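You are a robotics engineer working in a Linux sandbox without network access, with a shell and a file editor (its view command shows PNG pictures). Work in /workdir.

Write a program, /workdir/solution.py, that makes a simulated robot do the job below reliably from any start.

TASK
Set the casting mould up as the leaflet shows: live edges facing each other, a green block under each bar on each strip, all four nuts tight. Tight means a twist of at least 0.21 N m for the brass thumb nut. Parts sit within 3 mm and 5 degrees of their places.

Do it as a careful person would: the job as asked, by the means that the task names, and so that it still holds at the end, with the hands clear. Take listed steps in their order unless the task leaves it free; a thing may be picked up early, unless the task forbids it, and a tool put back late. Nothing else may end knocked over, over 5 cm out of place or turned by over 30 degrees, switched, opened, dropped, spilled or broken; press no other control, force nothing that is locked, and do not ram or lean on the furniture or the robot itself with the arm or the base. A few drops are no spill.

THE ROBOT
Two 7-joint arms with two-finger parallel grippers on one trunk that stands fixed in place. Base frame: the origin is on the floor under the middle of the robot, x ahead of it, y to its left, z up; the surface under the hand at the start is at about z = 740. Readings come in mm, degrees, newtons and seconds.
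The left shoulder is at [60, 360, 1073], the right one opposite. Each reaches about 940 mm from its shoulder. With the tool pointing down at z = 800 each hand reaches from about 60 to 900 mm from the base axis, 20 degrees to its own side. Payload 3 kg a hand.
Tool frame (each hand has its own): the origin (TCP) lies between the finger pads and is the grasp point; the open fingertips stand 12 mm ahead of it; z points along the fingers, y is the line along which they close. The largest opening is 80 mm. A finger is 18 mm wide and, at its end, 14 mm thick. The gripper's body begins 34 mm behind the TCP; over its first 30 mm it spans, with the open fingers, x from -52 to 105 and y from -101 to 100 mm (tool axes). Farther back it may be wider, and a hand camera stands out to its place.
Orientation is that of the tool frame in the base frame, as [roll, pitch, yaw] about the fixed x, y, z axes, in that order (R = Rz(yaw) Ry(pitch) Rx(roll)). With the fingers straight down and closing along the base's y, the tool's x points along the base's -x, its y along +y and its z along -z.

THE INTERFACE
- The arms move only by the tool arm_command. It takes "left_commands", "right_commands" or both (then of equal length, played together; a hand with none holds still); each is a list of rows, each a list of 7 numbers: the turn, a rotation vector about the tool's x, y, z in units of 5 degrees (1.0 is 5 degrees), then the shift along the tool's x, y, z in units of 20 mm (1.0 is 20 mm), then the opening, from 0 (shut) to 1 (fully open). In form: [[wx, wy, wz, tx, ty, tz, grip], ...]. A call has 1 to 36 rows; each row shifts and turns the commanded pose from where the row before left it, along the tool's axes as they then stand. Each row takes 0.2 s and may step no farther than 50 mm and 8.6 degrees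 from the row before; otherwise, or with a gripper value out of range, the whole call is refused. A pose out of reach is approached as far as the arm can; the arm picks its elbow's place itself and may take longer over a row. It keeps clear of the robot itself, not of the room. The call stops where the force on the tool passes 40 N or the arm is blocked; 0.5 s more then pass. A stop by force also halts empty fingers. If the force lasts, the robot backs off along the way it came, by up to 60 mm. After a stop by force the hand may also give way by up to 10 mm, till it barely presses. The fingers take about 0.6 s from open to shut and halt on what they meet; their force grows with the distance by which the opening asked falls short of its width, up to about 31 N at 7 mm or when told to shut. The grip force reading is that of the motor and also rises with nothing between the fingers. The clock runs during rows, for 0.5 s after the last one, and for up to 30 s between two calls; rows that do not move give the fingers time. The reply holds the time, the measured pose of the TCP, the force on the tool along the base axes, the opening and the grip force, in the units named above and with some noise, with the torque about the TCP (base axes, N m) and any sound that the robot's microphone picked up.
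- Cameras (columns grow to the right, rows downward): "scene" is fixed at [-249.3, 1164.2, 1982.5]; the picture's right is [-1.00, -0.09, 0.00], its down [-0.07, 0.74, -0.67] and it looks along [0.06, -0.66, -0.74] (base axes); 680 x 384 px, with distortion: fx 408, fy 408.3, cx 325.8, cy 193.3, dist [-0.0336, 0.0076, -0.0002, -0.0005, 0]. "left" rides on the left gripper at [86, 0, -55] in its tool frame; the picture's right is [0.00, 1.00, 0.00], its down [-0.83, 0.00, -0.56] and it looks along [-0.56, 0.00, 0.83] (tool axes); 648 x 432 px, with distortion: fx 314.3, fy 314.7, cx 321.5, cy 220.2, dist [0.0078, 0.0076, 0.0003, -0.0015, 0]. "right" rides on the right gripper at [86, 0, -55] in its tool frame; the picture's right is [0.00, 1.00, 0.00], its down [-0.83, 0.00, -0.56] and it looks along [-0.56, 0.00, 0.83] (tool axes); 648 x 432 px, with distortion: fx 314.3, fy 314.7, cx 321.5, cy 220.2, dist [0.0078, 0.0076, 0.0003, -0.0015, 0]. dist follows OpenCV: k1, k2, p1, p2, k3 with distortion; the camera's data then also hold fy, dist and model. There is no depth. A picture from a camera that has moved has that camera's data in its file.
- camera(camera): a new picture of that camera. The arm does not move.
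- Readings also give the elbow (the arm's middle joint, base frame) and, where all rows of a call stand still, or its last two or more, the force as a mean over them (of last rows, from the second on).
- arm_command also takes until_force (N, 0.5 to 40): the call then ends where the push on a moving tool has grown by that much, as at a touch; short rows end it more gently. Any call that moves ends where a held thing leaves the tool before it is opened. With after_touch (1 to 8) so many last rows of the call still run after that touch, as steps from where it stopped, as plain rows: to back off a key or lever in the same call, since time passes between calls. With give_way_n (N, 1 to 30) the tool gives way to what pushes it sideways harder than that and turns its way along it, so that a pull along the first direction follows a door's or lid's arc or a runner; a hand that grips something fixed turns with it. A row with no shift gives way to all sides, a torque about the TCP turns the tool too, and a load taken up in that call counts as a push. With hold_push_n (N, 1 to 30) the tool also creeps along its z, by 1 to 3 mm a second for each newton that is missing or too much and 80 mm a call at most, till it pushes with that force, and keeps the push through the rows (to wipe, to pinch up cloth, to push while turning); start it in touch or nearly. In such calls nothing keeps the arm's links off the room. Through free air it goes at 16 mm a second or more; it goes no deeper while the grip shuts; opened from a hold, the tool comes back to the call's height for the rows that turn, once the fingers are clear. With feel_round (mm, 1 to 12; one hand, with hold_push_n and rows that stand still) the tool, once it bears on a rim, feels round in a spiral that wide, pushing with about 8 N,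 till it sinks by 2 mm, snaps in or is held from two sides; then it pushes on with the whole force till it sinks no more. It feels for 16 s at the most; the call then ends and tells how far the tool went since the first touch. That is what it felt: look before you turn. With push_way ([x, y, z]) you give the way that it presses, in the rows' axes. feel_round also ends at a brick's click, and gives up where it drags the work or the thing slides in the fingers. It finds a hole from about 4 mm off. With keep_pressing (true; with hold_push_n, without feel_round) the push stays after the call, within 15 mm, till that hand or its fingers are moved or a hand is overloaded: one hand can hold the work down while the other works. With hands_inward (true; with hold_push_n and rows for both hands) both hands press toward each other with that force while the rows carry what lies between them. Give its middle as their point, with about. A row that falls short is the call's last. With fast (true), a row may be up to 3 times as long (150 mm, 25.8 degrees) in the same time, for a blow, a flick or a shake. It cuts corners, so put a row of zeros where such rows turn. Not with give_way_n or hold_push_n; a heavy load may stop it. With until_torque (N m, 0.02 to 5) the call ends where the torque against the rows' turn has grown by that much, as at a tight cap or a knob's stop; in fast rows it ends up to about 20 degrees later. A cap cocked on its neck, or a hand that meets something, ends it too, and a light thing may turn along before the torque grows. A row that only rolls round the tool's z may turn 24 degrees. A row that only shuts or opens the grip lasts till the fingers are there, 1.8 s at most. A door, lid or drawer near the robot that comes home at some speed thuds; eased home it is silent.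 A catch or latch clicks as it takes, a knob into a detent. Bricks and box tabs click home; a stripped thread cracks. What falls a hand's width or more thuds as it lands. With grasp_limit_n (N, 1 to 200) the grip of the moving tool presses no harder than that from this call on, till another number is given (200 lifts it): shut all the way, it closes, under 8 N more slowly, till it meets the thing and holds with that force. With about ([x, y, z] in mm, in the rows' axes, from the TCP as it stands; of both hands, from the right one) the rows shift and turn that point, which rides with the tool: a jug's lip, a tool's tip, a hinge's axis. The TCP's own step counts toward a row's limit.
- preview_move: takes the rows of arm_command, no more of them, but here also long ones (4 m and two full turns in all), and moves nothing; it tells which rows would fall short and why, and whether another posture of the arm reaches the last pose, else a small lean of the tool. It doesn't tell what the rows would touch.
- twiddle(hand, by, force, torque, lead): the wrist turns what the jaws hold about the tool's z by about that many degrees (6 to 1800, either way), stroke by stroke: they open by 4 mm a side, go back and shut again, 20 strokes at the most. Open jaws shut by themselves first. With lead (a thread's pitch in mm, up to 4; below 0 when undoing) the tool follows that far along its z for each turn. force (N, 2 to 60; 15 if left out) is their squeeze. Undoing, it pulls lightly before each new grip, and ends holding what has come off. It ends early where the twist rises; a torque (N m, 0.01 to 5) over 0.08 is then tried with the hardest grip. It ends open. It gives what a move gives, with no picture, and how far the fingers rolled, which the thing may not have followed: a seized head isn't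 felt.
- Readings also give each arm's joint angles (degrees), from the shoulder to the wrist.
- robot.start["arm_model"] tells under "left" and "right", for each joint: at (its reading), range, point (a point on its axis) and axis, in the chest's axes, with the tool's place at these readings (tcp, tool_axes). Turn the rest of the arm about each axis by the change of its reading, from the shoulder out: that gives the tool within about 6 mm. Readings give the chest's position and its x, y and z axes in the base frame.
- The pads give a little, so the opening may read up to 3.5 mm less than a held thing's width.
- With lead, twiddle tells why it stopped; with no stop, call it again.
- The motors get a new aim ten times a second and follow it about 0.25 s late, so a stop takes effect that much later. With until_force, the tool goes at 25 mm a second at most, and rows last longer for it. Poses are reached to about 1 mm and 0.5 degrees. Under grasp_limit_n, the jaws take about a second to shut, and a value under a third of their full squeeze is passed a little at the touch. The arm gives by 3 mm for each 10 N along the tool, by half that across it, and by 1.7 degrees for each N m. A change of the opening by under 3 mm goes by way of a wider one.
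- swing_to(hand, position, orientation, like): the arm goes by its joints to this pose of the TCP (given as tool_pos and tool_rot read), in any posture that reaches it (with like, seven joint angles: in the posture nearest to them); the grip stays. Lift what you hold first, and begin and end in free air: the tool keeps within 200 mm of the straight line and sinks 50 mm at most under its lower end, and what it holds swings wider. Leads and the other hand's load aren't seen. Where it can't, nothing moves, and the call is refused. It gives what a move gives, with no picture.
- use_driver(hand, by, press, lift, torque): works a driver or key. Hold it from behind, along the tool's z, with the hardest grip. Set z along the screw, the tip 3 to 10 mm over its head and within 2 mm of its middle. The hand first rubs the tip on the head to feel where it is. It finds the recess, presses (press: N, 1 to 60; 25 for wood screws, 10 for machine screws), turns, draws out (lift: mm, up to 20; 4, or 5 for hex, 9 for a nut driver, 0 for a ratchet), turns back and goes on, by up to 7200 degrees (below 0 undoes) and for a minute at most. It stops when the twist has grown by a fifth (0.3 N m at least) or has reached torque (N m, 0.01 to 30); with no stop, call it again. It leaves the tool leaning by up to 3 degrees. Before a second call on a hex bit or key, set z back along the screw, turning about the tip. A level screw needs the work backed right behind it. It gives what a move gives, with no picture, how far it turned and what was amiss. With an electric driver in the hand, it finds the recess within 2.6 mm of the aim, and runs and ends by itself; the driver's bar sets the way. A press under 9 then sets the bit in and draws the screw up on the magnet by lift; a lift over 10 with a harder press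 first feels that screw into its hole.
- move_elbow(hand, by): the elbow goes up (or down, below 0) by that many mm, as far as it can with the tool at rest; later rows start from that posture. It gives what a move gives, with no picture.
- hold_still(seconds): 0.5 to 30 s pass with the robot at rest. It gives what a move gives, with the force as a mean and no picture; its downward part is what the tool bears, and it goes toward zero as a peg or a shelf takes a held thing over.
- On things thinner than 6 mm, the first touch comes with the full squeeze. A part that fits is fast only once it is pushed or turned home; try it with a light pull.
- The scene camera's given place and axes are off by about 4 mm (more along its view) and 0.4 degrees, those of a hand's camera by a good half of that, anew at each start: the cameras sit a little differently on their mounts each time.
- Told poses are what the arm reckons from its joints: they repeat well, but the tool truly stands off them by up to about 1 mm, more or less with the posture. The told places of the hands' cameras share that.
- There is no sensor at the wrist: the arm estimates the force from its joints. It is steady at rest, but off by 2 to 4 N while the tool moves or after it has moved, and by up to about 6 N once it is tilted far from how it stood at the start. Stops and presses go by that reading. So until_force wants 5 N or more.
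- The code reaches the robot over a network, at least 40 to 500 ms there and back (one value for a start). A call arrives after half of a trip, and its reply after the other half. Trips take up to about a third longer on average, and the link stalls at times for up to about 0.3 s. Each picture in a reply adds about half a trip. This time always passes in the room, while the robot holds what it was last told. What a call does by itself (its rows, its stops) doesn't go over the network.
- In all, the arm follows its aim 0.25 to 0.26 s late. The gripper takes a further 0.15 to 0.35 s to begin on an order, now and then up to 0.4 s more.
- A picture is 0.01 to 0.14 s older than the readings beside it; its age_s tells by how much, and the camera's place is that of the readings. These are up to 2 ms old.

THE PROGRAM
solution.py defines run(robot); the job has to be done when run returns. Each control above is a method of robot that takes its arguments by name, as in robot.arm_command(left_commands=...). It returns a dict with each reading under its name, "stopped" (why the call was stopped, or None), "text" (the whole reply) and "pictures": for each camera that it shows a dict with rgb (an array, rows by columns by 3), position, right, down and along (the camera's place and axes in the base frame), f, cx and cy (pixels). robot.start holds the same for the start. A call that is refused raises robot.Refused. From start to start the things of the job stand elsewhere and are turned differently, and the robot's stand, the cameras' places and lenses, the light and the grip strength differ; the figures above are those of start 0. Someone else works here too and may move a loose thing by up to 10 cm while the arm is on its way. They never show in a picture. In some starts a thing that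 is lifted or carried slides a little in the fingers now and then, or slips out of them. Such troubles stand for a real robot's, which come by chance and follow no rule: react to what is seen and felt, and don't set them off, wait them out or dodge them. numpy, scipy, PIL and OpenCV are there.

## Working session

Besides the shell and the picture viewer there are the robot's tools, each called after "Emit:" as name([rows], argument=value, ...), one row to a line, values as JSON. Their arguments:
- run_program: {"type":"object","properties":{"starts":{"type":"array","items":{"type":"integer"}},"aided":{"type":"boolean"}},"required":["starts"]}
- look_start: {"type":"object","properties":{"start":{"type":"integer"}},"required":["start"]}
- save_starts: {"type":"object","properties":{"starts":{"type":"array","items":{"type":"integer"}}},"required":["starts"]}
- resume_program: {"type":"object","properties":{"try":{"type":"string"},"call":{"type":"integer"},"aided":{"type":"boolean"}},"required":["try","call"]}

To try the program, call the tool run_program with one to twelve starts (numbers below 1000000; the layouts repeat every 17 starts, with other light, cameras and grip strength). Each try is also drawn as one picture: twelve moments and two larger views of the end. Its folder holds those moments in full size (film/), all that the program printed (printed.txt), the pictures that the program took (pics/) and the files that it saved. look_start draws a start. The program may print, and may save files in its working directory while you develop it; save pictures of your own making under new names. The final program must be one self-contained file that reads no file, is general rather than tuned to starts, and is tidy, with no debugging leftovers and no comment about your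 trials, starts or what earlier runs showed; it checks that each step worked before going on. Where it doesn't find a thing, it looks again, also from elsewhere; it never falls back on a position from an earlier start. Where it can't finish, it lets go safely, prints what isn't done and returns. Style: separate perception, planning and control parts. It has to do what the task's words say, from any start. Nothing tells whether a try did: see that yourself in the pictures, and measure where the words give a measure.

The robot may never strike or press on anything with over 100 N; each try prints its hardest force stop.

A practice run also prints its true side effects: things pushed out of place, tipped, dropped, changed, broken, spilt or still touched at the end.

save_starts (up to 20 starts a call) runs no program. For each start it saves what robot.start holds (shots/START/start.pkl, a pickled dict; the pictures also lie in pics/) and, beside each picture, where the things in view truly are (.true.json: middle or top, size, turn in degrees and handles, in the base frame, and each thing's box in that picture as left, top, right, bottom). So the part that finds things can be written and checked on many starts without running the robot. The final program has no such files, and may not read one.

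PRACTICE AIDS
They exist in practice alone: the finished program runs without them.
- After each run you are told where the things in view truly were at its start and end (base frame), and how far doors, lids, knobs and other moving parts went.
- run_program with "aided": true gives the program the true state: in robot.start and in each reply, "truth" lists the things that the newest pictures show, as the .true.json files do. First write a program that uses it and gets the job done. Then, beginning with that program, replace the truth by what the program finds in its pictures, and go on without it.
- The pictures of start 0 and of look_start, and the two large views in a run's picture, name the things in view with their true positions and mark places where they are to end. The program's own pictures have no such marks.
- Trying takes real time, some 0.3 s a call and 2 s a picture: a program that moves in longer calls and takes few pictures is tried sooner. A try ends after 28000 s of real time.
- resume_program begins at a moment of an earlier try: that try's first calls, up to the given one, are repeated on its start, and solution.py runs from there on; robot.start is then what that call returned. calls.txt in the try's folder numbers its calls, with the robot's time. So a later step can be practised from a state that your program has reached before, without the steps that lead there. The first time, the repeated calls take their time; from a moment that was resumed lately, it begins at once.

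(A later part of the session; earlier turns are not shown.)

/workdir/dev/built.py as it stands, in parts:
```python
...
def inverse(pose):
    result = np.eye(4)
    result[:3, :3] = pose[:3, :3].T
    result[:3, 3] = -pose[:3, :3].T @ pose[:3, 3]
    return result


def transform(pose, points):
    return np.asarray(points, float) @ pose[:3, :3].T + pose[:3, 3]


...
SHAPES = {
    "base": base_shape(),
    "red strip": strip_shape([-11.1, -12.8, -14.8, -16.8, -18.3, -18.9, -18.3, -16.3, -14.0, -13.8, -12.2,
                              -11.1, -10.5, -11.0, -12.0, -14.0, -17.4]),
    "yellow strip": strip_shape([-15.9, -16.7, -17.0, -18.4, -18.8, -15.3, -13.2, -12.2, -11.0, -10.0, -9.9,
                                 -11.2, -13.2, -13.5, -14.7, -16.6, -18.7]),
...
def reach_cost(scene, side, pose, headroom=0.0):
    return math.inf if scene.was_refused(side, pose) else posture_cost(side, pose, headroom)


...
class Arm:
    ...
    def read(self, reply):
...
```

```bash
cd /workdir && cat src/40_planning.py
```

```text
# ======================================================================================
# Planning, 1: the mould as the leaflet shows it, and what is known of the scene
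# ======================================================================================

@dataclass(eq=False)
class Slot:
    """A part's place on the base. The part may first touch something `entry` mm above that place,
    and up to `safe` mm above it the fingers can let go without its toppling."""
    kind: str
    pose: np.ndarray
    entry: float
    safe: float


@dataclass(eq=False)
class Part:
    kind: str
    pose: np.ndarray
    slot: Slot = None
    run_down: bool = False
    tight: bool = False
    lost: bool = False


HALF_TURNS = (np.eye(4), turn(z=180))
STEPS = [
    [Slot(kind, half @ shift(0, 30.2, 12), 0.0, 7.0) for kind, half in zip(("yellow strip", "red strip"), HALF_TURNS)],
    [Slot("long wall", half @ shift(0, 56, 15), GROOVE_DEPTH, 7.5) for half in HALF_TURNS],
    [Slot("short wall", half @ shift(106, 0, 15) @ turn(z=90), 42.0, 20.0) for half in HALF_TURNS],
    [Slot("block", shift(x, math.copysign(33.6, y), 35), 0.0, 7.0) for x, y in STUDS],
    [Slot("bar", half @ shift(STUD_X, 0, 52) @ turn(z=90), 30.0, 7.5) for half in HALF_TURNS],
    [Slot("nut", shift(x, y, 65.5), 18.0, 4.5) for x, y in STUDS],
]
THREAD_START = 8.3
NEEDED = collections.Counter(slot.kind for step in STEPS for slot in step)


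def sits_right(base, part):
    """Whether a part is close enough to its slot, also for the parts that are to follow."""
    place = base @ part.slot.pose
    if part.kind in ROUND:
        return distance(place, part.pose) < 2.2 and min(tilt(part.pose), 180 - tilt(part.pose)) < 12
    error = min((pose_error(place, pose) for pose in symmetries(part.kind, part.pose)), key=np.linalg.norm)
    error[2] = max(error[2], error[2] / 2.5)
    limits = (1.7, 1.5, 1.8, 4.0, 1.0, 1.0) if part.kind.endswith("strip") else (2.2, 2.2, 1.8, 4.5, 1.0, 2.0)
    return bool((np.abs(error) < np.multiply(limits, (1, 1, 1, 1, 250 / SHAPES[part.kind].size[0], 1))).all())


class Scene:
    """Where the base, the parts and the obstacles are believed to be."""

    def __init__(self):
        self.base = None
        self.base_lost = False
        self.bench = None
        self.parts = []
        self.refused = []
        self.false_finds = []

    def things(self, *without):
        base = [] if self.base is None else [("base", self.base)]
        return base + [(part.kind, part.pose) for part in self.parts if part not in without]

    def points(self, *without):
        clouds = [transform(pose, SHAPES[kind].skin) for kind, pose in self.things(*without)]
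        return np.vstack(clouds + [self.bench.points if self.bench else np.zeros((0, 3))])

    def move_base(self, pose):
        for part in self.parts:
            if part.slot:
                part.pose = pose @ inverse(self.base) @ part.pose
        self.base = pose

    @staticmethod
    def grounded(kind, pose):
        """The pose moved onto the table or a board where it is fitted just beside or below that level."""
        if abs(lying_roll(kind, pose)) == 180 and not kind.endswith("strip"):
            pose = pose @ turn(y=180)
        bottom, roll = lowest(kind, pose), turn(x=lying_roll(kind, pose))
        for level in (TABLE_Z, TABLE_Z + BOARD_HEIGHT):
            if abs(bottom - level) < 4.0 or bottom < level == TABLE_Z:
                if kind not in ROUND and tilt(pose @ roll) < 3.0 and abs(pose[2, 0]) * SHAPES[kind].size[0] < 3.0:
                    pose = upright(pose @ roll) @ inverse(roll)
                return raised(pose, level - lowest(kind, pose))
        return pose

    def open_slots(self, step):
        return [slot for slot in step if not any(part.slot is slot for part in self.parts)]

    def unfinished(self, step):
        return self.open_slots(step) + [part.slot for part in self.loose_nuts() if part.slot in step]

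    def loose_nuts(self):
        return [part for part in self.parts if part.kind == "nut" and part.slot and not part.tight]

    def height_of(self, nut):
        return nut.pose[2, 3] - (self.base @ nut.slot.pose)[2, 3]

    def stud_of(self, part):
        """The slot of the stud whose thread holds this part, if there is one."""
        for slot in STEPS[-1] if part.kind == "nut" else ():
            offset = part.pose[:3, 3] - (self.base @ slot.pose)[:3, 3]
            if np.linalg.norm(offset[:2]) < 9.0 and -6.0 < offset[2] < THREAD_START + 4:
                return slot
        return None

    def is_due(self, nut):
        """Whether a nut is to be turned now. Alone on its bar it stops short, or it would lever the bar up."""
        on_bar = [part for part in self.parts if part.run_down and part.slot.pose[0, 3] == nut.slot.pose[0, 3]]
        return not nut.tight and (not nut.run_down or len(on_bar) == 2)

    def is_covered(self, part):
        """Whether a part of a later step is in place, so that this one must stay as it is."""
        rank = {slot: i for i, step in enumerate(STEPS) for slot in step}
        return any(other.slot and rank[other.slot] > rank[part.slot] for other in self.parts)

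    def was_refused(self, side, pose):
        return any(side == tried_side and distance(tried, pose) < 12 and angle_between(tried, pose) < 10
                   for tried_side, tried in self.refused)

    def missing(self):
        return NEEDED - collections.Counter(part.kind for part in self.parts)


# ======================================================================================
# Planning, 2: reach, clearance and routes
# ======================================================================================

SHOULDERS = {"left": np.array([60.0, 360.0, 1073.0]), "right": np.array([60.0, -360.0, 1073.0])}
OTHER_SIDE = {"left": "right", "right": "left"}
MIDDLE_TWIST = {"left": -45.0, "right": 45.0}
UPPER_ARM, FOREARM = 326.6, 392.8
REACH = (203.0, 712.0)
MOST_SWIVEL = 50.0
CAMERA = shift(86, 0, -55) @ turn(y=-34.2) @ turn(z=90)


def wrist_distance(side, pose):
    """How far the wrist joint is from the shoulder when the tool has this pose."""
    axis = pose[:3, 2]
    flange = pose[:3, 3] - 207.0 * axis - SHOULDERS[side]
    return float(np.linalg.norm(flange - 88.0 * unit(flange - (flange @ axis) * axis)))


def wrist_swivel(side, pose):
    """About how far the forearm must turn about its own axis to give the tool its sideways lean.
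    This grows without bound as the tool comes in line with the forearm."""
    axis = pose[:3, 2]
    flange = pose[:3, 3] - 207.0 * axis - SHOULDERS[side]
    wrist = flange - 88.0 * unit(flange - (flange @ axis) * axis)
    outward, span = unit(wrist * (1, 1, 0)), np.linalg.norm(wrist)
    corner = math.acos(np.clip((FOREARM ** 2 + span ** 2 - UPPER_ARM ** 2) / (2 * FOREARM * span), -1, 1))
    bend = 78.0 + math.degrees(math.asin(wrist[2] / span) - corner - math.atan2(axis @ outward, -axis[2]))
    sideways = math.degrees(math.asin(abs(axis[0] * outward[1] - axis[1] * outward[0])))
    return 180.0 if bend < -22 else math.degrees(math.atan2(max(0.0, sideways - 3), max(1.0, bend + 8)))


def azimuth(side, point):
    return math.degrees(math.atan2(point[1] - SHOULDERS[side][1], point[0] - SHOULDERS[side][0]))


def twist_and_lean(side, pose, near=0.0):
    """The wrist's twist from the middle of its range, and the tool's lean in the arm's plane."""
    relative = turn(z=-azimuth(side, pose[:3, 3])) @ pose @ DOWN
    level = upright(relative)
    twist = near + wrap(heading(level) - MIDDLE_TWIST[side] - near)
    return np.r_[twist, rotation_vector(relative @ inverse(level))[:2]]


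def tool_pose(side, point, twist, lean_x=0.0, lean_y=0.0):
    return (shift(*point) @ turn(z=azimuth(side, point)) @ turn(lean_x, lean_y)
            @ turn(z=twist + MIDDLE_TWIST[side]) @ DOWN)


def within_reach(side, pose):
    """The pose, shifted toward or away from the shoulder as far as the arm needs."""
    outward = unit((pose[:3, 3] - SHOULDERS[side]) * (1, 1, 0))
    for _ in range(4):
        span = wrist_distance(side, pose)
        pose = shift(*(outward * (np.clip(span, *REACH) - span))) @ pose
    return pose


def posture_cost(side, pose, headroom=0.0):
    """How awkward a tool pose is for an arm, which must also be able to rise from it."""
    spans = [wrist_distance(side, raised(pose, height)) for height in (0.0, headroom)]
    lean = tilt(pose @ DOWN)
    if min(spans) < REACH[0] or max(spans) > REACH[1] or lean > 56:
        return math.inf
    swivel = wrist_swivel(side, pose)
    twist = abs(twist_and_lean(side, pose)[0]) + 0.7 * swivel
    if swivel > MOST_SWIVEL or twist > 150:
        return math.inf
    return (0.3 * lean + 0.1 * swivel + 0.01 * twist + 0.15 * max(0.0, twist - 95) + 0.005 * spans[0]
            + 0.1 * max(0.0, spans[0] - 670) + 0.1 * max(0.0, 240 - spans[0]))


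def reach_cost(scene, side, pose, headroom=0.0):
    return math.inf if scene.was_refused(side, pose) else posture_cost(side, pose, headroom)


def hand_boxes(opening, load=None):
    """The gripper as boxes in the tool frame, with the box around a held (kind, pose)."""
    boxes = [finger_boxes(opening), HAND_BOXES]
    if load:
        corners = transform(load[1], np.vstack([solid.corners for solid in SHAPES[load[0]].solids]))
        low, high = corners.min(axis=0), corners.max(axis=0)
        boxes.append(np.r_[(low + high) / 2, (high - low) / 2][None])
    return np.vstack(boxes)


def clearance(points, boxes, pose, stretch=1.0):
    """The least gap between the boxes and the points or the table; gaps along z count `stretch` times."""
    corners = transform(pose, box_corners(boxes).reshape(-1, 3))
    low, high = corners.min(axis=0), corners.max(axis=0)
    near = transform(inverse(pose), points[((points > low - 20) & (points < high + 20)).all(axis=1)])
    gaps = (np.abs(near[:, None] - boxes[:, :3]) - boxes[:, 3:]) * (1.0, 1.0, stretch)
    return min(gaps.max(axis=2).min(initial=20.0), stretch * (low[2] - TABLE_Z))


def route(points, side, start, twist, goal, boxes):
    """Poses that lead straight up, across at the lowest height that is clear, and straight down."""
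    first, last = twist_and_lean(side, start, twist), twist_and_lean(side, goal)
    swing = azimuth(side, goal[:3, 3]) - azimuth(side, start[:3, 3])
    count = 1 + int(max(distance(start, goal) / 44, math.hypot(last[0] - first[0] + swing, *(last - first)[1:]) / 7.8))
    steady = max(MOST_SWIVEL, wrist_swivel(side, start)) + 10
    for height in (0, 820, 845, 870, 900, 940, 990, 1050, 1110):
        a, b = (raised(pose, max(0.0, height - pose[2, 3]))[:3, 3] for pose in (start, goal))
        across = [within_reach(side, tool_pose(side, a + (b - a) * share, *(first + (last - first) * share)))
                  for share in np.linspace(0, 1, count + 1)]
        if all(clearance(points, boxes, pose) > 12 and wrist_swivel(side, pose) < steady for pose in across):
            rise, sink = ([within_reach(side, raised(pose, z)) for z in np.arange(40, top[2] - pose[2, 3] - 10, 40)]
                          for pose, top in ((start, a), (goal, b)))
            path = [start] + rise + across + sink[::-1] + [goal]
            return [pose for before, pose in zip(path, path[1:])
                    if pose is goal or distance(before, pose) + angle_between(before, pose) > 0.2]
    return None


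def viewpoints(scene, side, target, distances):
    """The tool poses from which a hand's camera has the target in the middle, as (cost, pose)."""
    points, boxes, found = scene.points(), hand_boxes(FULL_OPENING), []
    for (rank, span), yaw, lean in itertools.product(enumerate(distances), range(0, 360, 30), (8, -14, 28)):
        pose = turn(z=yaw) @ turn(y=lean) @ DOWN
        pose = shift(*(target - transform(pose @ CAMERA, (0, 0, span)))) @ pose
        cost = reach_cost(scene, side, pose)
        if cost < math.inf and clearance(points, boxes, pose) > 15:
            hidden = hidden_by(scene.things(), (target + 14 * UP)[None], (pose @ CAMERA)[:3, 3], 0.0)[0]
            found.append((cost + 4 * rank + 15 * hidden, pose))
    return found


def next_viewpoint(candidates, target, taken, near, apart):
    """The handiest viewpoint, close to the `near` poses, that is `apart` degrees from those taken."""
    def sight(pose):
        return unit((pose @ CAMERA)[:3, 3] - target)

    def cost(candidate):
        base_cost, pose = candidate
        gap = min((math.degrees(math.acos(min(1.0, sight(pose) @ sight(other)))) for other in taken), default=apart)
        return base_cost + 2 * max(0.0, apart - gap) + sum(0.04 * angle_between(pose, other) for other in near)

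    return min(candidates, key=cost)[1] if candidates else None


# ======================================================================================
# Planning, 3: how to hold a part and where to take it
# ======================================================================================

# For each kind: the height of the pads' middle on the part, how far the TCP may stand off from it,
# and how far along the part it may be toward the camera's side; the better choices come first.
GRIPS = {
    "long wall": (16.0, (7.0,), (24, 0, -24, 48, -48, 72, -72)),
    "short wall": (16.0, (7.0,), (0, 15, -15, 30, -30)),
    "red strip": (0.0, (5.0, 10.5, 14.0), (22, 34, 8, -8, -24, 50, -40)),
    "yellow strip": (0.0, (5.0, 10.5, 14.0), (22, 34, 8, -8, -24, 50, -40)),
    "bar": (0.0, (7.7,), (10, 0, -15, 30, -30)),
    "block": (0.0, (10.0, 5.0, 14.0), (0,)),
    "nut": (2.5, (6.0, 10.5), (0,)),
}
NUT_WIDTH = 27.5
LEVEL_ENOUGH = 6.0
RELEASE_PLAY = 8.0
MEETING_HEIGHT = 940.0


@dataclass(eq=False)
class Hold:
    """The tool's pose in the part's frame, and the part's width between the pads.
    `roll` tells from which side the fingers come, as `lying_roll` does."""
    pose: np.ndarray
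    width: float
    cost: float = 0.0
    roll: int = 0

    @property
    def pitch(self):
        return tilt(self.pose @ DOWN)


@dataclass
class Goal:
    """A pose of a part at which it is taken or left: in a slot, in the other hand's `relay` hold, or neither."""
    pose: np.ndarray
    cost: float = 0.0
    slot: Slot = None
    opening: float = 0.0
    relay: Hold = None


@dataclass
class Transfer:
    part: Part
    side: str
    hold: Hold
    source: Goal
    goal: Goal

    @property
    def cost(self):
        return self.hold.cost + self.source.cost + self.goal.cost

    @property
    def grasp(self):
        return self.source.pose @ self.hold.pose


def section(kind, x):
    """Two opposite corners of a part's cross-section where fingers at x would touch it."""
    half = SHAPES[kind].size / 2
    if kind.endswith("strip"):
        return np.array([(x, np.interp(np.linspace(x - 9, x + 9, 7), *SHAPES[kind].live_edge.T).min(), -half[2]), (x, *half[1:])])
    return np.array([(x, *-half[1:]), (x, *half[1:])])


def hold_at(kind, roll, way, offset, pitch, standoff, lean=0.0):
    """A hold that is `offset` mm from the part's middle toward the camera's side, which `way` gives."""
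    corners = transform(turn(x=-roll), section(kind, -way * offset))
    low, high = corners.min(axis=0), corners.max(axis=0)
    level = max(high[2] - 9, low[2] + 8) if roll else GRIPS[kind][0]
    pose = (turn(x=roll) @ shift(low[0], (low[1] + high[1]) / 2, level) @ turn(z=90 - 90 * way) @ turn(y=pitch)
            @ shift(z=standoff) @ turn(x=lean) @ DOWN)
    return Hold(pose, NUT_WIDTH if kind == "nut" else high[1] - low[1], 0.05 * abs(pitch) + abs(lean), roll)


@functools.cache
def holds(kind, roll=0):
    """All the holds on a part, the best first."""
    _, standoffs, offsets = GRIPS[kind]
    pitches = range(-120, 121, 15) if kind in ROUND else (0, -12, 12, -24, 24)
    ways = (1,) if len(symmetries(kind, np.eye(4))) > 1 and not roll else (1, -1)
    if roll:
        end = int(SHAPES[kind].size[0] / 2 - 9)
        standoffs, offsets, pitches = (7.0, 9.5), sorted(np.linspace(-end, end, 9), key=abs), (0, -14, 14)
    found = []
    for (i, standoff), (j, offset), pitch, way, lean in itertools.product(
            enumerate(standoffs), enumerate(offsets), pitches, ways, (0, -5, 5) if roll else (0,)):
        found.append(hold_at(kind, roll, way, offset, pitch, standoff, lean))
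        found[-1].cost += 2.0 * i + 1.5 * j
    return sorted(found, key=lambda hold: hold.cost)


@functools.cache
def end_holds(kind, roll):
    """Holds near an end of a long part, with the hand leaning outward, that leave room for the other hand."""
    offsets = (40,) if kind == "short wall" else (50, 75)
    return [hold_at(kind, roll, way, offset, -10, 7.0 if roll else GRIPS[kind][1][0]) for offset in offsets for way in (1, -1)]


def symmetries(kind, pose):
    """The poses in which a part looks the same and the fingers can close level on it."""
    if kind not in ROUND:
        return [pose @ half for half in HALF_TURNS[:2 if kind in ("bar", "short wall") else 1]]
    if kind == "block" and pose[2, 2] < 0:
        pose = pose @ turn(y=180)
    if min(tilt(pose), 180 - tilt(pose)) < LEVEL_ENOUGH:
        level = upright(pose) @ turn(y=180 * (pose[2, 2] < 0))
        return [level @ turn(z=angle) for angle in np.arange(0, 360, 22.5)]
    pose = pose @ turn(z=math.degrees(math.atan2(pose[2, 1], pose[2, 0])))
    return [pose @ half @ over for half in HALF_TURNS for over in (np.eye(4), turn(y=180))[:2 if kind == "block" else 1]]


def best_goal(scene, points, side, hold, goals, plays, limit=math.inf):
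    """The goal at which the hand has most ease and room, with the fingers open by one of the plays."""
    best = None
    for cost, goal in sorted(((g.cost + reach_cost(scene, side, g.pose @ hold.pose, 35.0), g) for g in goals),
                             key=lambda option: option[0]):
        if cost >= limit:
            break
        tool = goal.pose @ hold.pose
        on_ribs = scene.bench.is_ribbed(tool[:2, 3]) and tool[2, 3] - 12 < TABLE_Z + BOARD_HEIGHT + RIB_HEIGHT
        for rank, play in enumerate(plays):
            gap = clearance(points, hand_boxes(hold.width + play), tool, stretch=3.0)
            total = cost + 1.5 * rank + 1.5 * max(0.0, 6 - gap) + 6 * on_ribs
            if gap > 1.5 and total < limit:
                best, limit = replace(goal, cost=total, opening=hold.width + play), total
    return best


def slot_goals(scene, kind, slots, hold):
    if kind == "nut" and hold.pitch > LEVEL_ENOUGH:
        return []
    return [Goal(pose, slot=slot) for slot in slots if slot.kind == kind
            for pose in symmetries(kind, scene.base @ slot.pose)]


def backed(tool, height):
    """The tool pose drawn up and out of a grasp, with neither finger moving toward the part."""
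    return shift(*(height * unit(UP - tool[2, 1] * tool[:3, 1]))) @ tool


def seated_tool(kind, pose, hold):
    """The tool pose that brings a held part to a pose. A nut is to turn about the tool's axis,
    so for it the tool stands plumb."""
    tool = pose @ hold.pose
    if kind == "nut":
        tool = upright(tool @ DOWN) @ DOWN
        collar = (0, 0, -SHAPES[kind].size[2] / 2)
        tool[:3, 3] += transform(pose, collar) - transform(tool @ inverse(hold.pose), collar)
    return tool


def source_goals(part):
    """The poses in which to take a part; a wall may also be tipped a little by the closing fingers."""
    if lying_roll(part.kind, part.pose):
        return [Goal(part.pose)]
    sources = [Goal(pose) for pose in symmetries(part.kind, part.pose)]
    if part.kind.endswith("wall"):
        top = shift(z=GRIPS[part.kind][0])
        sources += [Goal(source.pose @ top @ turn(x=tip) @ inverse(top), 8.0 + abs(tip))
                    for source in sources for tip in (-7, 7, -14, 14)]
    return sources


def plan_transfer(scene, part, choices, goals_for, sides):
    """The cheapest way to take a part, by one of the holds, to one of the goals that `goals_for(side, hold)` gives."""
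    around, with_part = scene.points(part), scene.points()
    sources = source_goals(part)
    best, limit = None, math.inf
    for hold, side in itertools.product(choices, sides):
        goals = goals_for(side, hold) if hold.cost < limit else []
        source = goals and best_goal(scene, with_part, side, hold, sources, (16.0, 10.0, 6.0), limit - hold.cost)
        goal = source and best_goal(scene, around, side, hold, goals, (RELEASE_PLAY,), limit - hold.cost - source.cost)
        if goal:
            best = Transfer(part, side, hold, source, goal)
            limit = best.cost
    return best


def plan_regrip(scene, nut):
    """The arm and the tool pose for taking hold of a nut that is on its stud."""
    tools = [pose @ holds("nut")[0].pose for pose in symmetries("nut", nut.pose)]
    cost, side, tool = min(((reach_cost(scene, side, tool, 35.0), side, tool) for side in SHOULDERS for tool in tools),
                           key=lambda option: option[0])
    return (side, tool) if cost < math.inf else None


def relay_approach(tool):
    """The poses by which a hand comes to a part in the other hand: from its own side, then along its fingers."""
    back = tool @ shift(z=-55)
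    return [shift(*(110 * unit(tool[:3, 0] * (1, 1, 0)))) @ back, back, tool]


@functools.cache
def meetings(kind, side, hold):
    """Poses in the air at which the other hand can take a fallen part over, a quarter turn nearer upright.
    The two hands stand in a V, each on its own side and with its camera outward."""
    way, roll = math.copysign(1, hold.pose[0, 0]), hold.roll - int(math.copysign(90, hold.roll))
    relay = next(relay for relay in end_holds(kind, roll) if relay.pose[0, 0] * way < 0)
    options = []
    for x, y, yaw, share in itertools.product(range(400, 611, 70), range(-220, 221, 110), (-36, -20, 20, 36), (0.5, 0.41, 0.59)):
        pose = (shift(x, y, MEETING_HEIGHT) @ turn(z=yaw + math.copysign(90, way * SHOULDERS[side][1]))
                @ turn(x=-(hold.roll + share * (roll - hold.roll))))
        giver, taker = (max(posture_cost(arm, tool) for tool in relay_approach(pose @ grip.pose)[::2])
                        for arm, grip in ((side, hold), (OTHER_SIDE[side], relay)))
        if giver + taker < math.inf:
            options.append((giver + taker, Goal(pose, taker, relay=relay)))
    return [goal for _, goal in sorted(options, key=lambda option: option[0])]


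def meeting_goals(scene, part, side, hold):
    """The handiest meetings that leave the other hand room, rather beside the mould than above it."""
    points, boxes = scene.points(part), hand_boxes(FULL_OPENING)

    def is_open(goal):
        return all(clearance(points, boxes, tool) > 15 and not scene.was_refused(OTHER_SIDE[side], tool)
                   for tool in relay_approach(goal.pose @ goal.relay.pose))

    return [replace(goal, cost=goal.cost + 0.04 * max(0.0, 200 - np.linalg.norm((goal.pose - scene.base)[:2, 3])))
            for goal in itertools.islice(filter(is_open, meetings(part.kind, side, hold)), 12)]


def plan_direct(scene, part, slots, sides=SHOULDERS):
    """A transfer straight to a slot or, for a fallen part, into the other hand."""
    roll = lying_roll(part.kind, part.pose)
    if roll:
        return plan_transfer(scene, part, end_holds(part.kind, roll), functools.partial(meeting_goals, scene, part), sides)
    return plan_transfer(scene, part, holds(part.kind), lambda side, hold: slot_goals(scene, part.kind, slots, hold), sides)


def free_spots(scene, part, roll=0):
    """Poses in which a part can rest on its own on the mat or a flat board, the roomiest first."""
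    bench, plan = scene.bench, scene.bench.plan
    length, width, height = np.abs(turn(x=roll)[:3, :3]) @ SHAPES[part.kind].size
    free = bench.room & ~plan.cover(scene.things(part), 0)
    spine = np.linspace(-1, 1, 9) * (length - width) / 2
    spots = []
    for level, yaw in itertools.product((TABLE_Z, TABLE_Z + BOARD_HEIGHT), range(0, 1 if part.kind in ROUND else 360, 45)):
        room = plan.cell * cv2.distanceTransform((free & (bench.height == level)).astype(np.uint8), cv2.DIST_L2, 3)
        cells = np.round(np.outer(spine, turn(z=yaw)[:2, 0]) / plan.cell).astype(int)
        gaps = np.min([np.roll(room, (-y, -x), (0, 1)) for x, y in cells], axis=0) - width / 2
        merit = np.minimum(gaps, 40) - 0.05 * np.linalg.norm(plan.xy - scene.base[:2, 3], axis=2) + 100
        merit[gaps < 6] = 0
        for _ in range(10 if part.kind in ROUND else 3):
            cell = np.unravel_index(merit.argmax(), merit.shape)
            if merit[cell] > 0:
                spots.append((merit[cell], shift(*plan.xy[cell], level + height / 2) @ turn(z=yaw) @ turn(x=-roll)))
                merit[np.linalg.norm(plan.xy - plan.xy[cell], axis=2) < 50] = 0
    return [pose for _, pose in sorted(spots, key=lambda spot: -spot[0])]


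def staging_goals(scene, part, slots, spots):
    """Where and how to let go of a part so that it comes to rest on a spot, ready for a direct transfer."""
    goals, start, usable = [], part.pose, 0
    leans = (0, -14, 14, -27, 27) if part.kind in ROUND else (0,)
    if part.kind == "nut" and tilt(start) > 110:
        leans = (-90, 90, -100, 100)
    for spot in spots:
        part.pose = spot
        onward = usable < 5 and plan_direct(scene, part, slots)
        if onward:
            usable += 1
            for pose, lean in itertools.product([spot] if lying_roll(part.kind, spot) else symmetries(part.kind, spot), leans):
                pose = pose @ turn(y=lean)
                pose = raised(pose, lowest(part.kind, spot) - lowest(part.kind, pose))
                goals.append(Goal(pose, onward.cost + 0.5 * abs(abs(lean) - abs(leans[0]))))
    part.pose = start
    return goals


def plan_staging(scene, part, slots, sides):
    roll = lying_roll(part.kind, part.pose)
    goals = staging_goals(scene, part, slots, free_spots(scene, part, roll))
    return plan_transfer(scene, part, holds(part.kind, roll), lambda side, hold: goals, sides)


def plan_next(scene, parts, slots, sides=SHOULDERS):
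    """The next transfer for one of the parts: a direct one, or else one to a free spot."""
    for planner in (plan_direct, plan_staging):
        options = [transfer for transfer in (planner(scene, part, slots, sides) for part in parts) if transfer]
        if options:
            return min(options, key=lambda transfer: transfer.cost)
    return None


def plan_onward(scene, side, part, hold, slots):
    """The next goal on the way to a slot for a part that is in the hand."""
    goals = meeting_goals(scene, part, side, hold) if hold.roll else slot_goals(scene, part.kind, slots, hold)
    return best_goal(scene, scene.points(part), side, hold, goals, (RELEASE_PLAY,)) or plan_put_down(scene, side, part, hold)


def plan_put_down(scene, side, part, hold):
    """Where to leave a part that is in the hand: ready for its slot if that can be, else anywhere free."""
    points, spots = scene.points(part), free_spots(scene, part, hold.roll)

    def best_of(goals):
        return best_goal(scene, points, side, hold, goals, (RELEASE_PLAY,))

    if part.kind not in ROUND:
        spots = [spot for spot in spots if best_of([Goal(spot)])][:12]
    slots = [slot for step in STEPS for slot in scene.open_slots(step)]
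    return best_of(staging_goals(scene, part, slots, spots)) or best_of([Goal(spot) for spot in spots])
```

```bash
cd /workdir && cat dev/log.py dev/drop.py dev/short1.py dev/mock.py dev/build.sh dev/resume.sh
```

```text
# ---- development logging ----
import time as _time, traceback as _tb, pickle as _pk, zlib as _zl, base64 as _b64
np.set_printoptions(precision=1,suppress=True,linewidth=220)
MOST_TROUBLES=7
_CAP=[1300,1800]
_S={'t':0.0,'n':0,'text':'','truth':None,'fits':[],'joints':[],'state':None}
_KN={'brass thumb nut':'nut','hold-down bar':'bar','long mould wall':'long wall','short mould wall':'short wall','mould base':'base','pressure block':'block','red live-edge strip':'red strip','yellow live-edge strip':'yellow strip'}
def _p(*a): print(f"[{_S['n']}|{_S['t']:.0f}]",*a,flush=True)
class _Robot:
    def __init__(s,r): s._r=r; s.start=r.start; s.Refused=r.Refused
    def __getattr__(s,name):
        def call(**k):
            if _S['n']>_CAP[0] or _S['t']>_CAP[1]: raise RuntimeError('dev cap')
            o=getattr(s._r,name)(**k); _S['n']+=1; _S['t']=o.get('t',_S['t']); _S['text']=o.get('text','')
            if name=='camera': _S['truth']=o.get('truth')
            if 'heard' in _S['text']: _p('HEARD',[l for l in _S['text'].split('\n') if 'heard' in l])
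            if name=='preview_move' and 'every row is in reach' not in _S['text']: _p('PREVIEW',_S['text'][:250])
            if name=='swing_to': _p('SWING',k['hand'],o.get(k['hand']+'_joint angles'))
            if name=='arm_command':
                h='left' if 'left_commands' in k else 'right'
                _S['joints'].append((_S['n'],h,o[h+'_tool_pos'],o[h+'_tool_rot'],o[h+'_joint angles']))
                if 'out of reach' in _S['text']: _p('SHORT',[l[50:220] for l in _S['text'].split('\n') if 'out of reach' in l],o[h+'_joint angles'])
                if o.get('stopped') and not ('until_force' in k or 'until_torque' in k): _p('STOP',o['stopped'])
            return o
        return call
def _wrap(owner,name,after):
    f=owner[name] if isinstance(owner,dict) else getattr(owner,name)
    def g(*a,**k):
        pre=after(None,a,k,True) ; r=f(*a,**k); after(r,a,k,pre); return r
    if isinstance(owner,dict): owner[name]=g
    else: setattr(owner,name,g)
def _post(fn): return lambda r,a,k,pre: None if pre is True else fn(r,*a,**k)
def _ps(P): return f"{P[:3,3]} h{heading(P):.1f} t{tilt(P):.1f}"
def _true(kind,P,frame=None):
    c=[t for t in _S['truth'] or [] if _KN.get(t['name'])==kind]
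    if not c: return ''
    t=min(c,key=lambda t:np.linalg.norm(t['centre']-P[:3,3])); d=P[:3,3]-t['centre']
    if kind=='base': d[2]+=29
    if frame is not None: d=frame[:3,:3].T@d
    return f" ERR{d} t{t['tilt']}"
def _keep(what,kind,g,views,others,r):
    _S['fits'].append(dict(n=_S['n'],what=what,kind=kind,guess=g,others=list(others),fit=r and r.pose,score=r and r.score,truth=_S['truth'],
        views=[dict(told=v.told,tool=v.tool,opening=v.opening,correction=v.mount.correction) for v in views]))
_G=globals()
def _confirm(r,kind,g,v,o):
    _keep('confirm',kind,g,v,o,r)
    if not r or not _S.get('inspecting'): _p(' confirm',kind,'NONE '+_ps(g) if r is None else f"{_ps(r.pose)} s{r.score:.2f} d{pose_error(g,r.pose)}"+_true(kind,r.pose))
_wrap(_G,'confirm',_post(_confirm))
def _held(r,kind,g,v,o):
    _keep('held',kind,g,[v],o,r)
    _p(' held',kind,f"s{r.score:.2f} n{r.count} d(tool){pose_error(v.tool,r.pose)[:3]-pose_error(v.tool,g)[:3]} rot{pose_error(g,r.pose)[3:]} in tool {(inverse(v.tool)@r.pose)[:3,3]}"+_true(kind,r.pose,v.tool))
_wrap(_G,'fit_held',_post(_held))
_wrap(Workplace,'inspect',lambda r,a,k,pre:_S.update(inspecting=pre is True))
_wrap(_G,'sits_right',_post(lambda r,B,p:_p(' sits',p.kind,r,(inverse(B)@p.pose)[:3,3],f"h{heading(inverse(B)@p.pose):.1f} t{tilt(p.pose):.1f}")))
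_wrap(_G,'plan_next',_post(lambda r,*a:r and _p('plan',r.part.kind,_ps(r.part.pose),r.side,f"c{r.cost:.0f} hold{r.hold.pose[:3,3]} p{r.hold.pitch:.0f} tw{twist_and_lean(r.side,r.grasp)} ->",'slot' if r.goal.slot else 'RELAY' if r.goal.relay else 'STAGE',r.goal.pose[:3,3])))
_wrap(_G,'plan_onward',_post(lambda r,*a:_p('onward',r and ('slot' if r.slot else 'RELAY' if r.relay else 'STAGE',r.pose[:3,3]))))
_wrap(_G,'search',_post(lambda r,k,*a:len(a)>4 and a[5] and _p(' search',k,[f"{_ps(f.pose)} r{lying_roll(k,f.pose)} s{f.score:.2f}"+_true(k,f.pose) for f in r])))
_wrap(Arm,'take',_post(lambda r,s,p,P,h:_p('  take',s.side,s.hold.pose[:3,3],'planned',h.pose[:3,3],'J',s.joints)))
_wrap(Scene,'move_base',lambda r,a,k,pre: a[0].base.copy() if pre is True else distance(pre,a[1])>0.7 and _p(' base',_ps(a[1]),'d',pose_error(pre,a[1])[[0,1,2,5]],_true('base',a[1])))
_wrap(Workplace,'calibrate',_post(lambda r,s,arm:_p('cal',arm.side,r,_ps(s.scene.base),pose_error(np.eye(4),arm.mount.correction))))
_wrap(Workplace,'find_missing',_post(lambda r,s,*a,**k:_p('missing',dict(s.scene.missing()))))
_wrap(Arm,'lower',_post(lambda r,s,g,**k:_p(f'  lower gap {r:.1f} xy',(s.pose-g)[:2,3],'F',s.force,'T',s.torque*10,(s.stopped or '')[:18])))
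_wrap(Arm,'press_along',_post(lambda r,s,g,f:_p('  press',(s.pose-g)[:3,3],'F',s.force,'T',s.torque*10,(s.stopped or '')[:60])))
_wrap(Arm,'roll',_post(lambda r,s,a,pace=23,**k:pace<20 and _p(f'  roll {a:.0f} tw {s.twist:.0f}/{s.wound:.0f} z {s.pose[2,3]:.1f} w {s.width:.1f} F',s.force,f'Tz {s.torque[2]:.2f}',(s.stopped or '')[:18])))
_wrap(Arm,'close',_post(lambda r,s,*a:_p(f'  close w {s.width:.1f} F',s.force,f'Tz {s.torque[2]:.2f}')))
_SLOTS=[s for st in STEPS for s in st]
def _dump(job):
    sc=job.scene; b=dict(vars(sc.bench)); b['plan']=(sc.bench.plan.cell,)
    st=dict(base=sc.base,bench=b,parts=[(p.kind,p.pose,p.slot and _SLOTS.index(p.slot),p.tight,p.run_down) for p in sc.parts],n=_S['n'],
        arms={h:(a.aim,a.grip,a.mount.correction) for h,a in job.place.arms.items()})
    open(f"state_{_S['n']:04d}.bin",'wb').write(_zl.compress(_pk.dumps(st)))
    open('fits.pkl','wb').write(_pk.dumps((_S['fits'],_S['joints'])))
_wrap(Job,'work_on',lambda r,a,k,pre:_dump(a[0]) if pre is True else None)
def _restore(place):
    st=_pk.loads(_zl.decompress(_b64.b64decode(_S['state']))); sc=place.scene; sc.base=st['base']; _S['n']=st['n']
    sc.bench=Bench.__new__(Bench); vars(sc.bench).update(st['bench']); sc.bench.plan=Plan(*BENCH_AREA,st['bench']['plan'][0])
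    sc.parts=[Part(k,P,None if i is None else _SLOTS[i],tight=t,run_down=bool(r and r[0])) for k,P,i,t,*r in st['parts']]
    for h,(aim,grip,c) in st['arms'].items():
        a=place.arms[h]; a.aim,a.grip=aim,grip; a.mount.correction=c; a.mount.calibrated=True
_run=run
def run(robot):
    if _S['state']: Workplace.explore=_restore
    try: _run(_Robot(robot))
    except Exception: print(_tb.format_exc()[-1500:])
    open('fits.pkl','wb').write(_pk.dumps((_S['fits'],_S['joints'])))
    _p('END')
    print(' '*1900)

# ---- injected drops ----
import random as _rd
_DROPS={'long wall':(20,),'short wall':(20,),'red strip':(53,)}
_seat=Handler.seat
def _dropping(self,arm,goal):
    k=arm.load.kind
    if _DROPS.get(k):
        roll=_DROPS[k][0]; _DROPS[k]=_DROPS[k][1:]
        rng=_rd.Random(int(self.scene.base[0,3])+len(k)+len(_DROPS[k]))
        tool=goal.pose@arm.hold.pose
        for i in range(40):
            u=rng.uniform(*_SHARE); P=arm.aim.copy(); P[:2,3]+=u*(tool-P)[:2,3]; P[2,3]=850+roll*0.9
            P=P@turn(x=roll*rng.choice((-1,1)))
            if i>20: P=turn(z=rng.uniform(-60,60))@P; P[:2,3]=(arm.aim+u*(tool-arm.aim))[:2,3]; P[2,3]=860+roll*0.9
            if reach_cost(self.scene,arm.side,P)<99 and self.place.try_travel(arm,P):
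                part=arm.load; _p('DROP',k,_ps(part.pose)); arm.open_to(60); arm.move(arm.aim,rest=3); arm.close(); arm.load=part; _S['empty']=1
                raise Trouble('injected drop')
    return _seat(self,arm,goal)
Handler.seat=_dropping
_SHARE=(0.1,0.55)
_ALL=list(STEPS); STEPS[:]=[[_ALL[1][0]],[_ALL[2][0]],[_ALL[0][1]]]
Scene.stud_of=lambda s,p:None
Workplace.inspect=lambda s:None
MOST_TROUBLES=6; _CAP[:]=[520,620]
_cands=Job.candidates
Job.candidates=lambda s,slots:[p for p in _cands(s,slots) if lying_roll(p.kind,p.pose)] or _cands(s,slots)
"""smoke test: runs solution.py on a kinematic stand-in with perfect perception. usage: mock.py LAYOUT"""
import sys,os,importlib.util,time
from tplan import scene_of
import numpy as np
from scipy.spatial.transform import Rotation as R
src=open('/workdir/solution.py').read(); os.makedirs('/tmp/mock',exist_ok=True); os.chdir('/tmp/mock')
cut=src.find('# ---- development logging'); cut=len(src) if cut<0 else cut
import types; M=types.ModuleType('sol'); sys.modules['sol']=M; G=M.__dict__
exec(compile(src[:cut],'solution.py','exec'),G)
S=scene_of(int(sys.argv[1]))
class Bot:
    class Refused(Exception): pass
    def __init__(s):
        s.P={'left':M.shift(602,310,1104)@M.DOWN,'right':M.shift(593,-175,1011)@M.DOWN}; s.w={h:80. for h in s.P}; s.tw={h:M.twist_and_lean(h,s.P[h])[0] for h in s.P}; s.t=0; s.n=0; s.start=s.rep()
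    def rep(s):
        o={'t':s.t,'text':'every row is in reach','stopped':None}
        for h,P in s.P.items():
            o.update({h+'_tool_pos':P[:3,3].tolist(),h+'_tool_rot':R.from_matrix(P[:3,:3]).as_euler('xyz',degrees=True).tolist(),h+'_force':[0,0,0],h+'_torque':[0,0,0],h+'_width':s.w[h],h+'_joint angles':[0]*6+[s.tw[h]*(1 if h=='left' else -1)-45]})
        return o
    def arm_command(s,left_commands=None,right_commands=None,**k):
        s.n+=1
        for h,rows in (('left',left_commands),('right',right_commands)):
            if not rows: continue
            assert 1<=len(rows)<=36
            for r in rows:
                r=np.array(r); a=np.linalg.norm(r[:3])*5
                assert np.linalg.norm(r[3:6])*20<=50 and (a<=8.6 or a<=24 and not r[:2].any() and not r[3:6].any()) and 0<=r[6]<=1,r
                s.P[h]=s.P[h]@M.shift(*r[3:6]*20)@M.turn(*r[:3]*5); s.tw[h]=M.twist_and_lean(h,s.P[h],s.tw[h])[0]; s.t+=.2
                s.w[h]=r[6]*80 if r[6] else 26.5+s.n%2*1.5
        s.t+=.7; return s.rep()
    def preview_move(s,**k): return s.rep()
    def hold_still(s,**k): return s.rep()
    def camera(s,**k): return s.rep()
def explore(self):
    sc=self.scene; sc.base=S.base; sc.bench=M.Bench.__new__(M.Bench); vars(sc.bench).update(vars(S.bench)); sc.bench.plan=M.Plan(*M.BENCH_AREA,4.0)
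    sc.parts=[M.Part(p.kind,p.pose) for p in S.parts]
def find_again(self,part):
    part.lost=False; P=M.shift(*part.pose[:2,3],760)@M.turn(z=M.heading(part.pose))@M.turn(x=0 if part.kind in M.ROUND else 180 if 'strip' in part.kind else 90)
    part.pose=M.raised(P,749-M.lowest(part.kind,P))
class V:
    def __init__(s,arm): s.tool=s.told=arm.pose; s.opening=arm.width; s.mount=arm.mount
M.Workplace.explore=explore; M.Workplace.find_again=find_again; M.Arm.look=lambda s:V(s); M.Arm.holds_width=lambda s,w:not G.get('_S',{}).pop('empty',0)
G['fit_shape']=lambda k,g,*a,**kw:M.Fit(g,.9,50,score=.9); G['confirm']=G['fit_held']=G['fit_shape']
exec(compile('\n'*src[:cut].count('\n')+src[cut:],'solution.py','exec'),G)
b=Bot(); t=time.time(); G['run'](b); print('sim',round(b.t),'real',round(time.time()-t))
#!/bin/bash
cd /workdir; cat src/[0-9]*.py > dev/built.py; cat dev/built.py "$@" > solution.py; python3 -m py_compile solution.py
#!/bin/bash
# usage: resume.sh TRY CALL [extra.py]  -> solution.py that restores the dumped state
cd /workdir; f=$(printf "runs/$1/state_%04d.bin" $2); echo "_S['state']='$(base64 -w0 $f)'" > /tmp/state.py; dev/build.sh dev/log.py /tmp/state.py $3; ls -la solution.py
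```

```bash
cd /workdir && python3 - <<'E'
import sys; sys.path.insert(0,'dev')
s=open('dev/drop.py').read()
s=s.replace("if reach_cost(self.scene,arm.side,P)<99 and","far=min(np.abs(transform(inverse(self.scene.base)@P@inverse(arm.hold.pose),SHAPES[k].skin)[:,:2]).__sub__((145,95)).max(axis=1))\n            if far>(45 if i<30 else 0) and reach_cost(self.scene,arm.side,P)<99 and")
s=s.replace("_SHARE=(0.1,0.55)","_SHARE=(0.0,0.45)")
open('dev/drop.py','w').write(s)
E
dev/build.sh dev/log.py dev/drop.py dev/short1.py; cd dev; for l in 1 2; do (timeout 500 python3 mock.py $l > /tmp/mock$l.txt 2>&1 &) ; done; sleep 75; grep -v -e lower -e held -e close -e confirm /tmp/mock1.txt | cut -c1-200 | head -50; echo; grep -v -e lower -e held -e close -e confirm /tmp/mock2.txt | cut -c1-200 | head -50
```

```text
[0|0] plan long wall [500.2 194.1 770. ] h-179.9 t0.0 right c9 hold[ 0.  0. 23.] p0 tw[-96.5  -0.   -0. ] -> slot [591.  -28.4 773. ]
[6|8] plan long wall [500.2 194.1 770. ] h-179.9 t0.0 right c9 hold[ 0.  0. 23.] p0 tw[-96.5  -0.   -0. ] -> slot [591.  -28.4 773. ]
[10|13]   take right [-0.  0. 23.] planned [ 0.  0. 23.] J [ 0.   0.   0.   0.   0.   0.  51.5]
[13|16] DROP long wall [504.6 175.6 846.4] h-179.9 t20.0
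injected drop
[19|22] plan long wall [504.6 175.6 755. ] h-179.9 t90.0 right c46 hold[-51.2   8.9   0. ] p90 tw[87.8  7.3  6.8] -> RELAY [400. 220. 940.]
[23|29] plan long wall [504.6 175.6 755. ] h-179.9 t90.0 right c46 hold[-51.2   8.9   0. ] p90 tw[87.8  7.3  6.8] -> RELAY [400. 220. 940.]
[27|35]   take right [-51.2   8.9   0. ] planned [-51.2   8.9   0. ] J [   0.     0.     0.     0.     0.     0.  -132.8]
[36|48]   take left [51.2 -0.  22.9] planned [51.2 -0.  22.9] J [  0.    0.    0.    0.    0.    0.  -33.9]
[40|57] onward ('STAGE', array([536., 140., 761.]))
[45|65] plan long wall [536. 140. 761.] h180.0 t0.0 right c8 hold[ 0.  0. 23.] p0 tw[-91.4   0.    0. ] -> slot [591.  -28.4 773. ]
[51|74] plan long wall [536. 140. 761.] h180.0 t0.0 right c8 hold[ 0.  0. 23.] p0 tw[-91.4   0.    0. ] -> slot [591.  -28.4 773. ]
[55|80]   take right [ 0. -0. 23.] planned [ 0.  0. 23.] J [ 0.   0.   0.   0.   0.   0.  46.4]
[65|95] plan short wall [424.8 314.2 770. ] h0.1 t0.0 left c6 hold[ 0.  0. 23.] p0 tw[52.3  0.   0. ] -> slot [ 534.9 -134.3  772.9]
[71|104] plan short wall [424.8 314.2 770. ] h0.1 t0.0 left c6 hold[ 0.  0. 23.] p0 tw[52.3  0.   0. ] -> slot [ 534.9 -134.3  772.9]
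[75|110]   take left [ 0. -0. 23.] planned [ 0.  0. 23.] J [0.  0.  0.  0.  0.  0.  7.3]
[78|113] DROP short wall [435.4 278.7 846.4] h0.1 t20.0
injected drop
[84|119] plan short wall [435.4 278.7 755. ] h0.1 t90.0 left c50 hold[-41.2   8.9   0. ] p90 tw[58.8  2.4 -9.7] -> RELAY [400. 220. 940.]
[88|122] plan short wall [435.4 278.7 755. ] h0.1 t90.0 left c50 hold[-41.2   8.9   0. ] p90 tw[58.8  2.4 -9.7] -> RELAY [400. 220. 940.]
[92|128]   take left [-41.2   8.9   0. ] planned [-41.2   8.9   0. ] J [ 0.   0.   0.   0.   0.   0.  13.8]
[101|144]   take right [41.2 -0.  22.9] planned [41.2 -0.  22.9] J [  0.    0.    0.    0.    0.    0.  -72.6]
[105|150] onward ('slot', array([ 534.9, -134.3,  772.9]))
[112|164] plan red strip [ 493.1 -248.1  761. ] h173.9 t0.0 right c11 hold[-8.   0.9  5. ] p0 tw[114.9   0.    0. ] -> slot [504.8 -28.3 770. ]
[116|171] plan red strip [ 493.1 -248.1  761. ] h173.9 t0.0 right c11 hold[-8.   0.9  5. ] p0 tw[114.9   0.    0. ] -> slot [504.8 -28.3 770. ]
[120|177]   take right [-8.   0.9  5. ] planned [-8.   0.9  5. ] J [   0.     0.     0.     0.     0.     0.  -159.9]
[123|180] DROP red strip [ 492.7 -242.1  903.9] h170.7 t53.0
injected drop
[129|187] plan red strip [ 492.7 -242.1  761. ] h170.7 t180.0 right c44 hold[-51.2   0.2  -9.9] p170 tw[112.9   3.8   9.3] -> RELAY [400. 220. 940.]
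[133|191] plan red strip [ 492.7 -242.1  761. ] h170.7 t180.0 right c44 hold[-51.2   0.2  -9.9] p170 tw[112.9   3.8   9.3] -> RELAY [400. 220. 940.]
[137|197]   take right [-51.2   0.2  -9.9] planned [-51.2   0.2  -9.9] J [   0.     0.     0.     0.     0.     0.  -157.9]
[146|210]   take left [51.2 16.9  0. ] planned [51.2 16.9  0. ] J [  0.    0.    0.    0.    0.    0.  -33.2]
[150|219] onward ('RELAY', array([ 400., -220.,  940.]))
[158|232]   take right [-50.9   0.2   4.9] planned [-50.9   0.2   4.9] J [  0.    0.    0.    0.    0.    0.  -31.9]
[162|241] onward ('STAGE', array([ 508., -260.,  761.]))
[167|248] plan red strip [ 508. -260.  761.] h-0.0 t0.0 right c8 hold[-8.   0.9  5. ] p0 tw[-57.9   0.    0. ] -> slot [504.8 -28.3 770. ]
[171|254] plan red strip [ 508. -260.  761.] h-0.0 t0.0 right c8 hold[-8.   0.9  5. ] p0 tw[-57.9   0.    0. ] -> slot [504.8 -28.3 770. ]
[175|259]   take right [-8.   0.9  5. ] planned [-8.   0.9  5. ] J [ 0.   0.   0.   0.   0.   0.  12.9]
The mould is set up and all four nuts are tight.
[187|277] END
                                                                                                                                                                                                        
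sim 277 real 24

[0|0] plan long wall [600.8 255.5 770. ] h-0.0 t0.0 left c8 hold[ 0.  0. 23.] p0 tw[55.9  0.   0. ] -> slot [691.7  -8.3 773. ]
[6|8] plan long wall [600.8 255.5 770. ] h-0.0 t0.0 left c8 hold[ 0.  0. 23.] p0 tw[55.9  0.   0. ] -> slot [691.7  -8.3 773. ]
[10|13]   take left [ 0.  0. 23.] planned [ 0.  0. 23.] J [ 0.   0.   0.   0.   0.   0.  10.9]
[13|16] DROP long wall [609.6 222.  846.4] h-0.0 t20.0
injected drop
there is no way to take a long wall
there is no way to take a long wall
there is no way to take a long wall
there is no way to take a long wall
there is no way to take a long wall
there is no way to take a long wall
Not done, still to be placed or tightened: long wall, short wall, red strip
[57|69] END
                                                                                                                                                                                                        
sim 69 real 21
```

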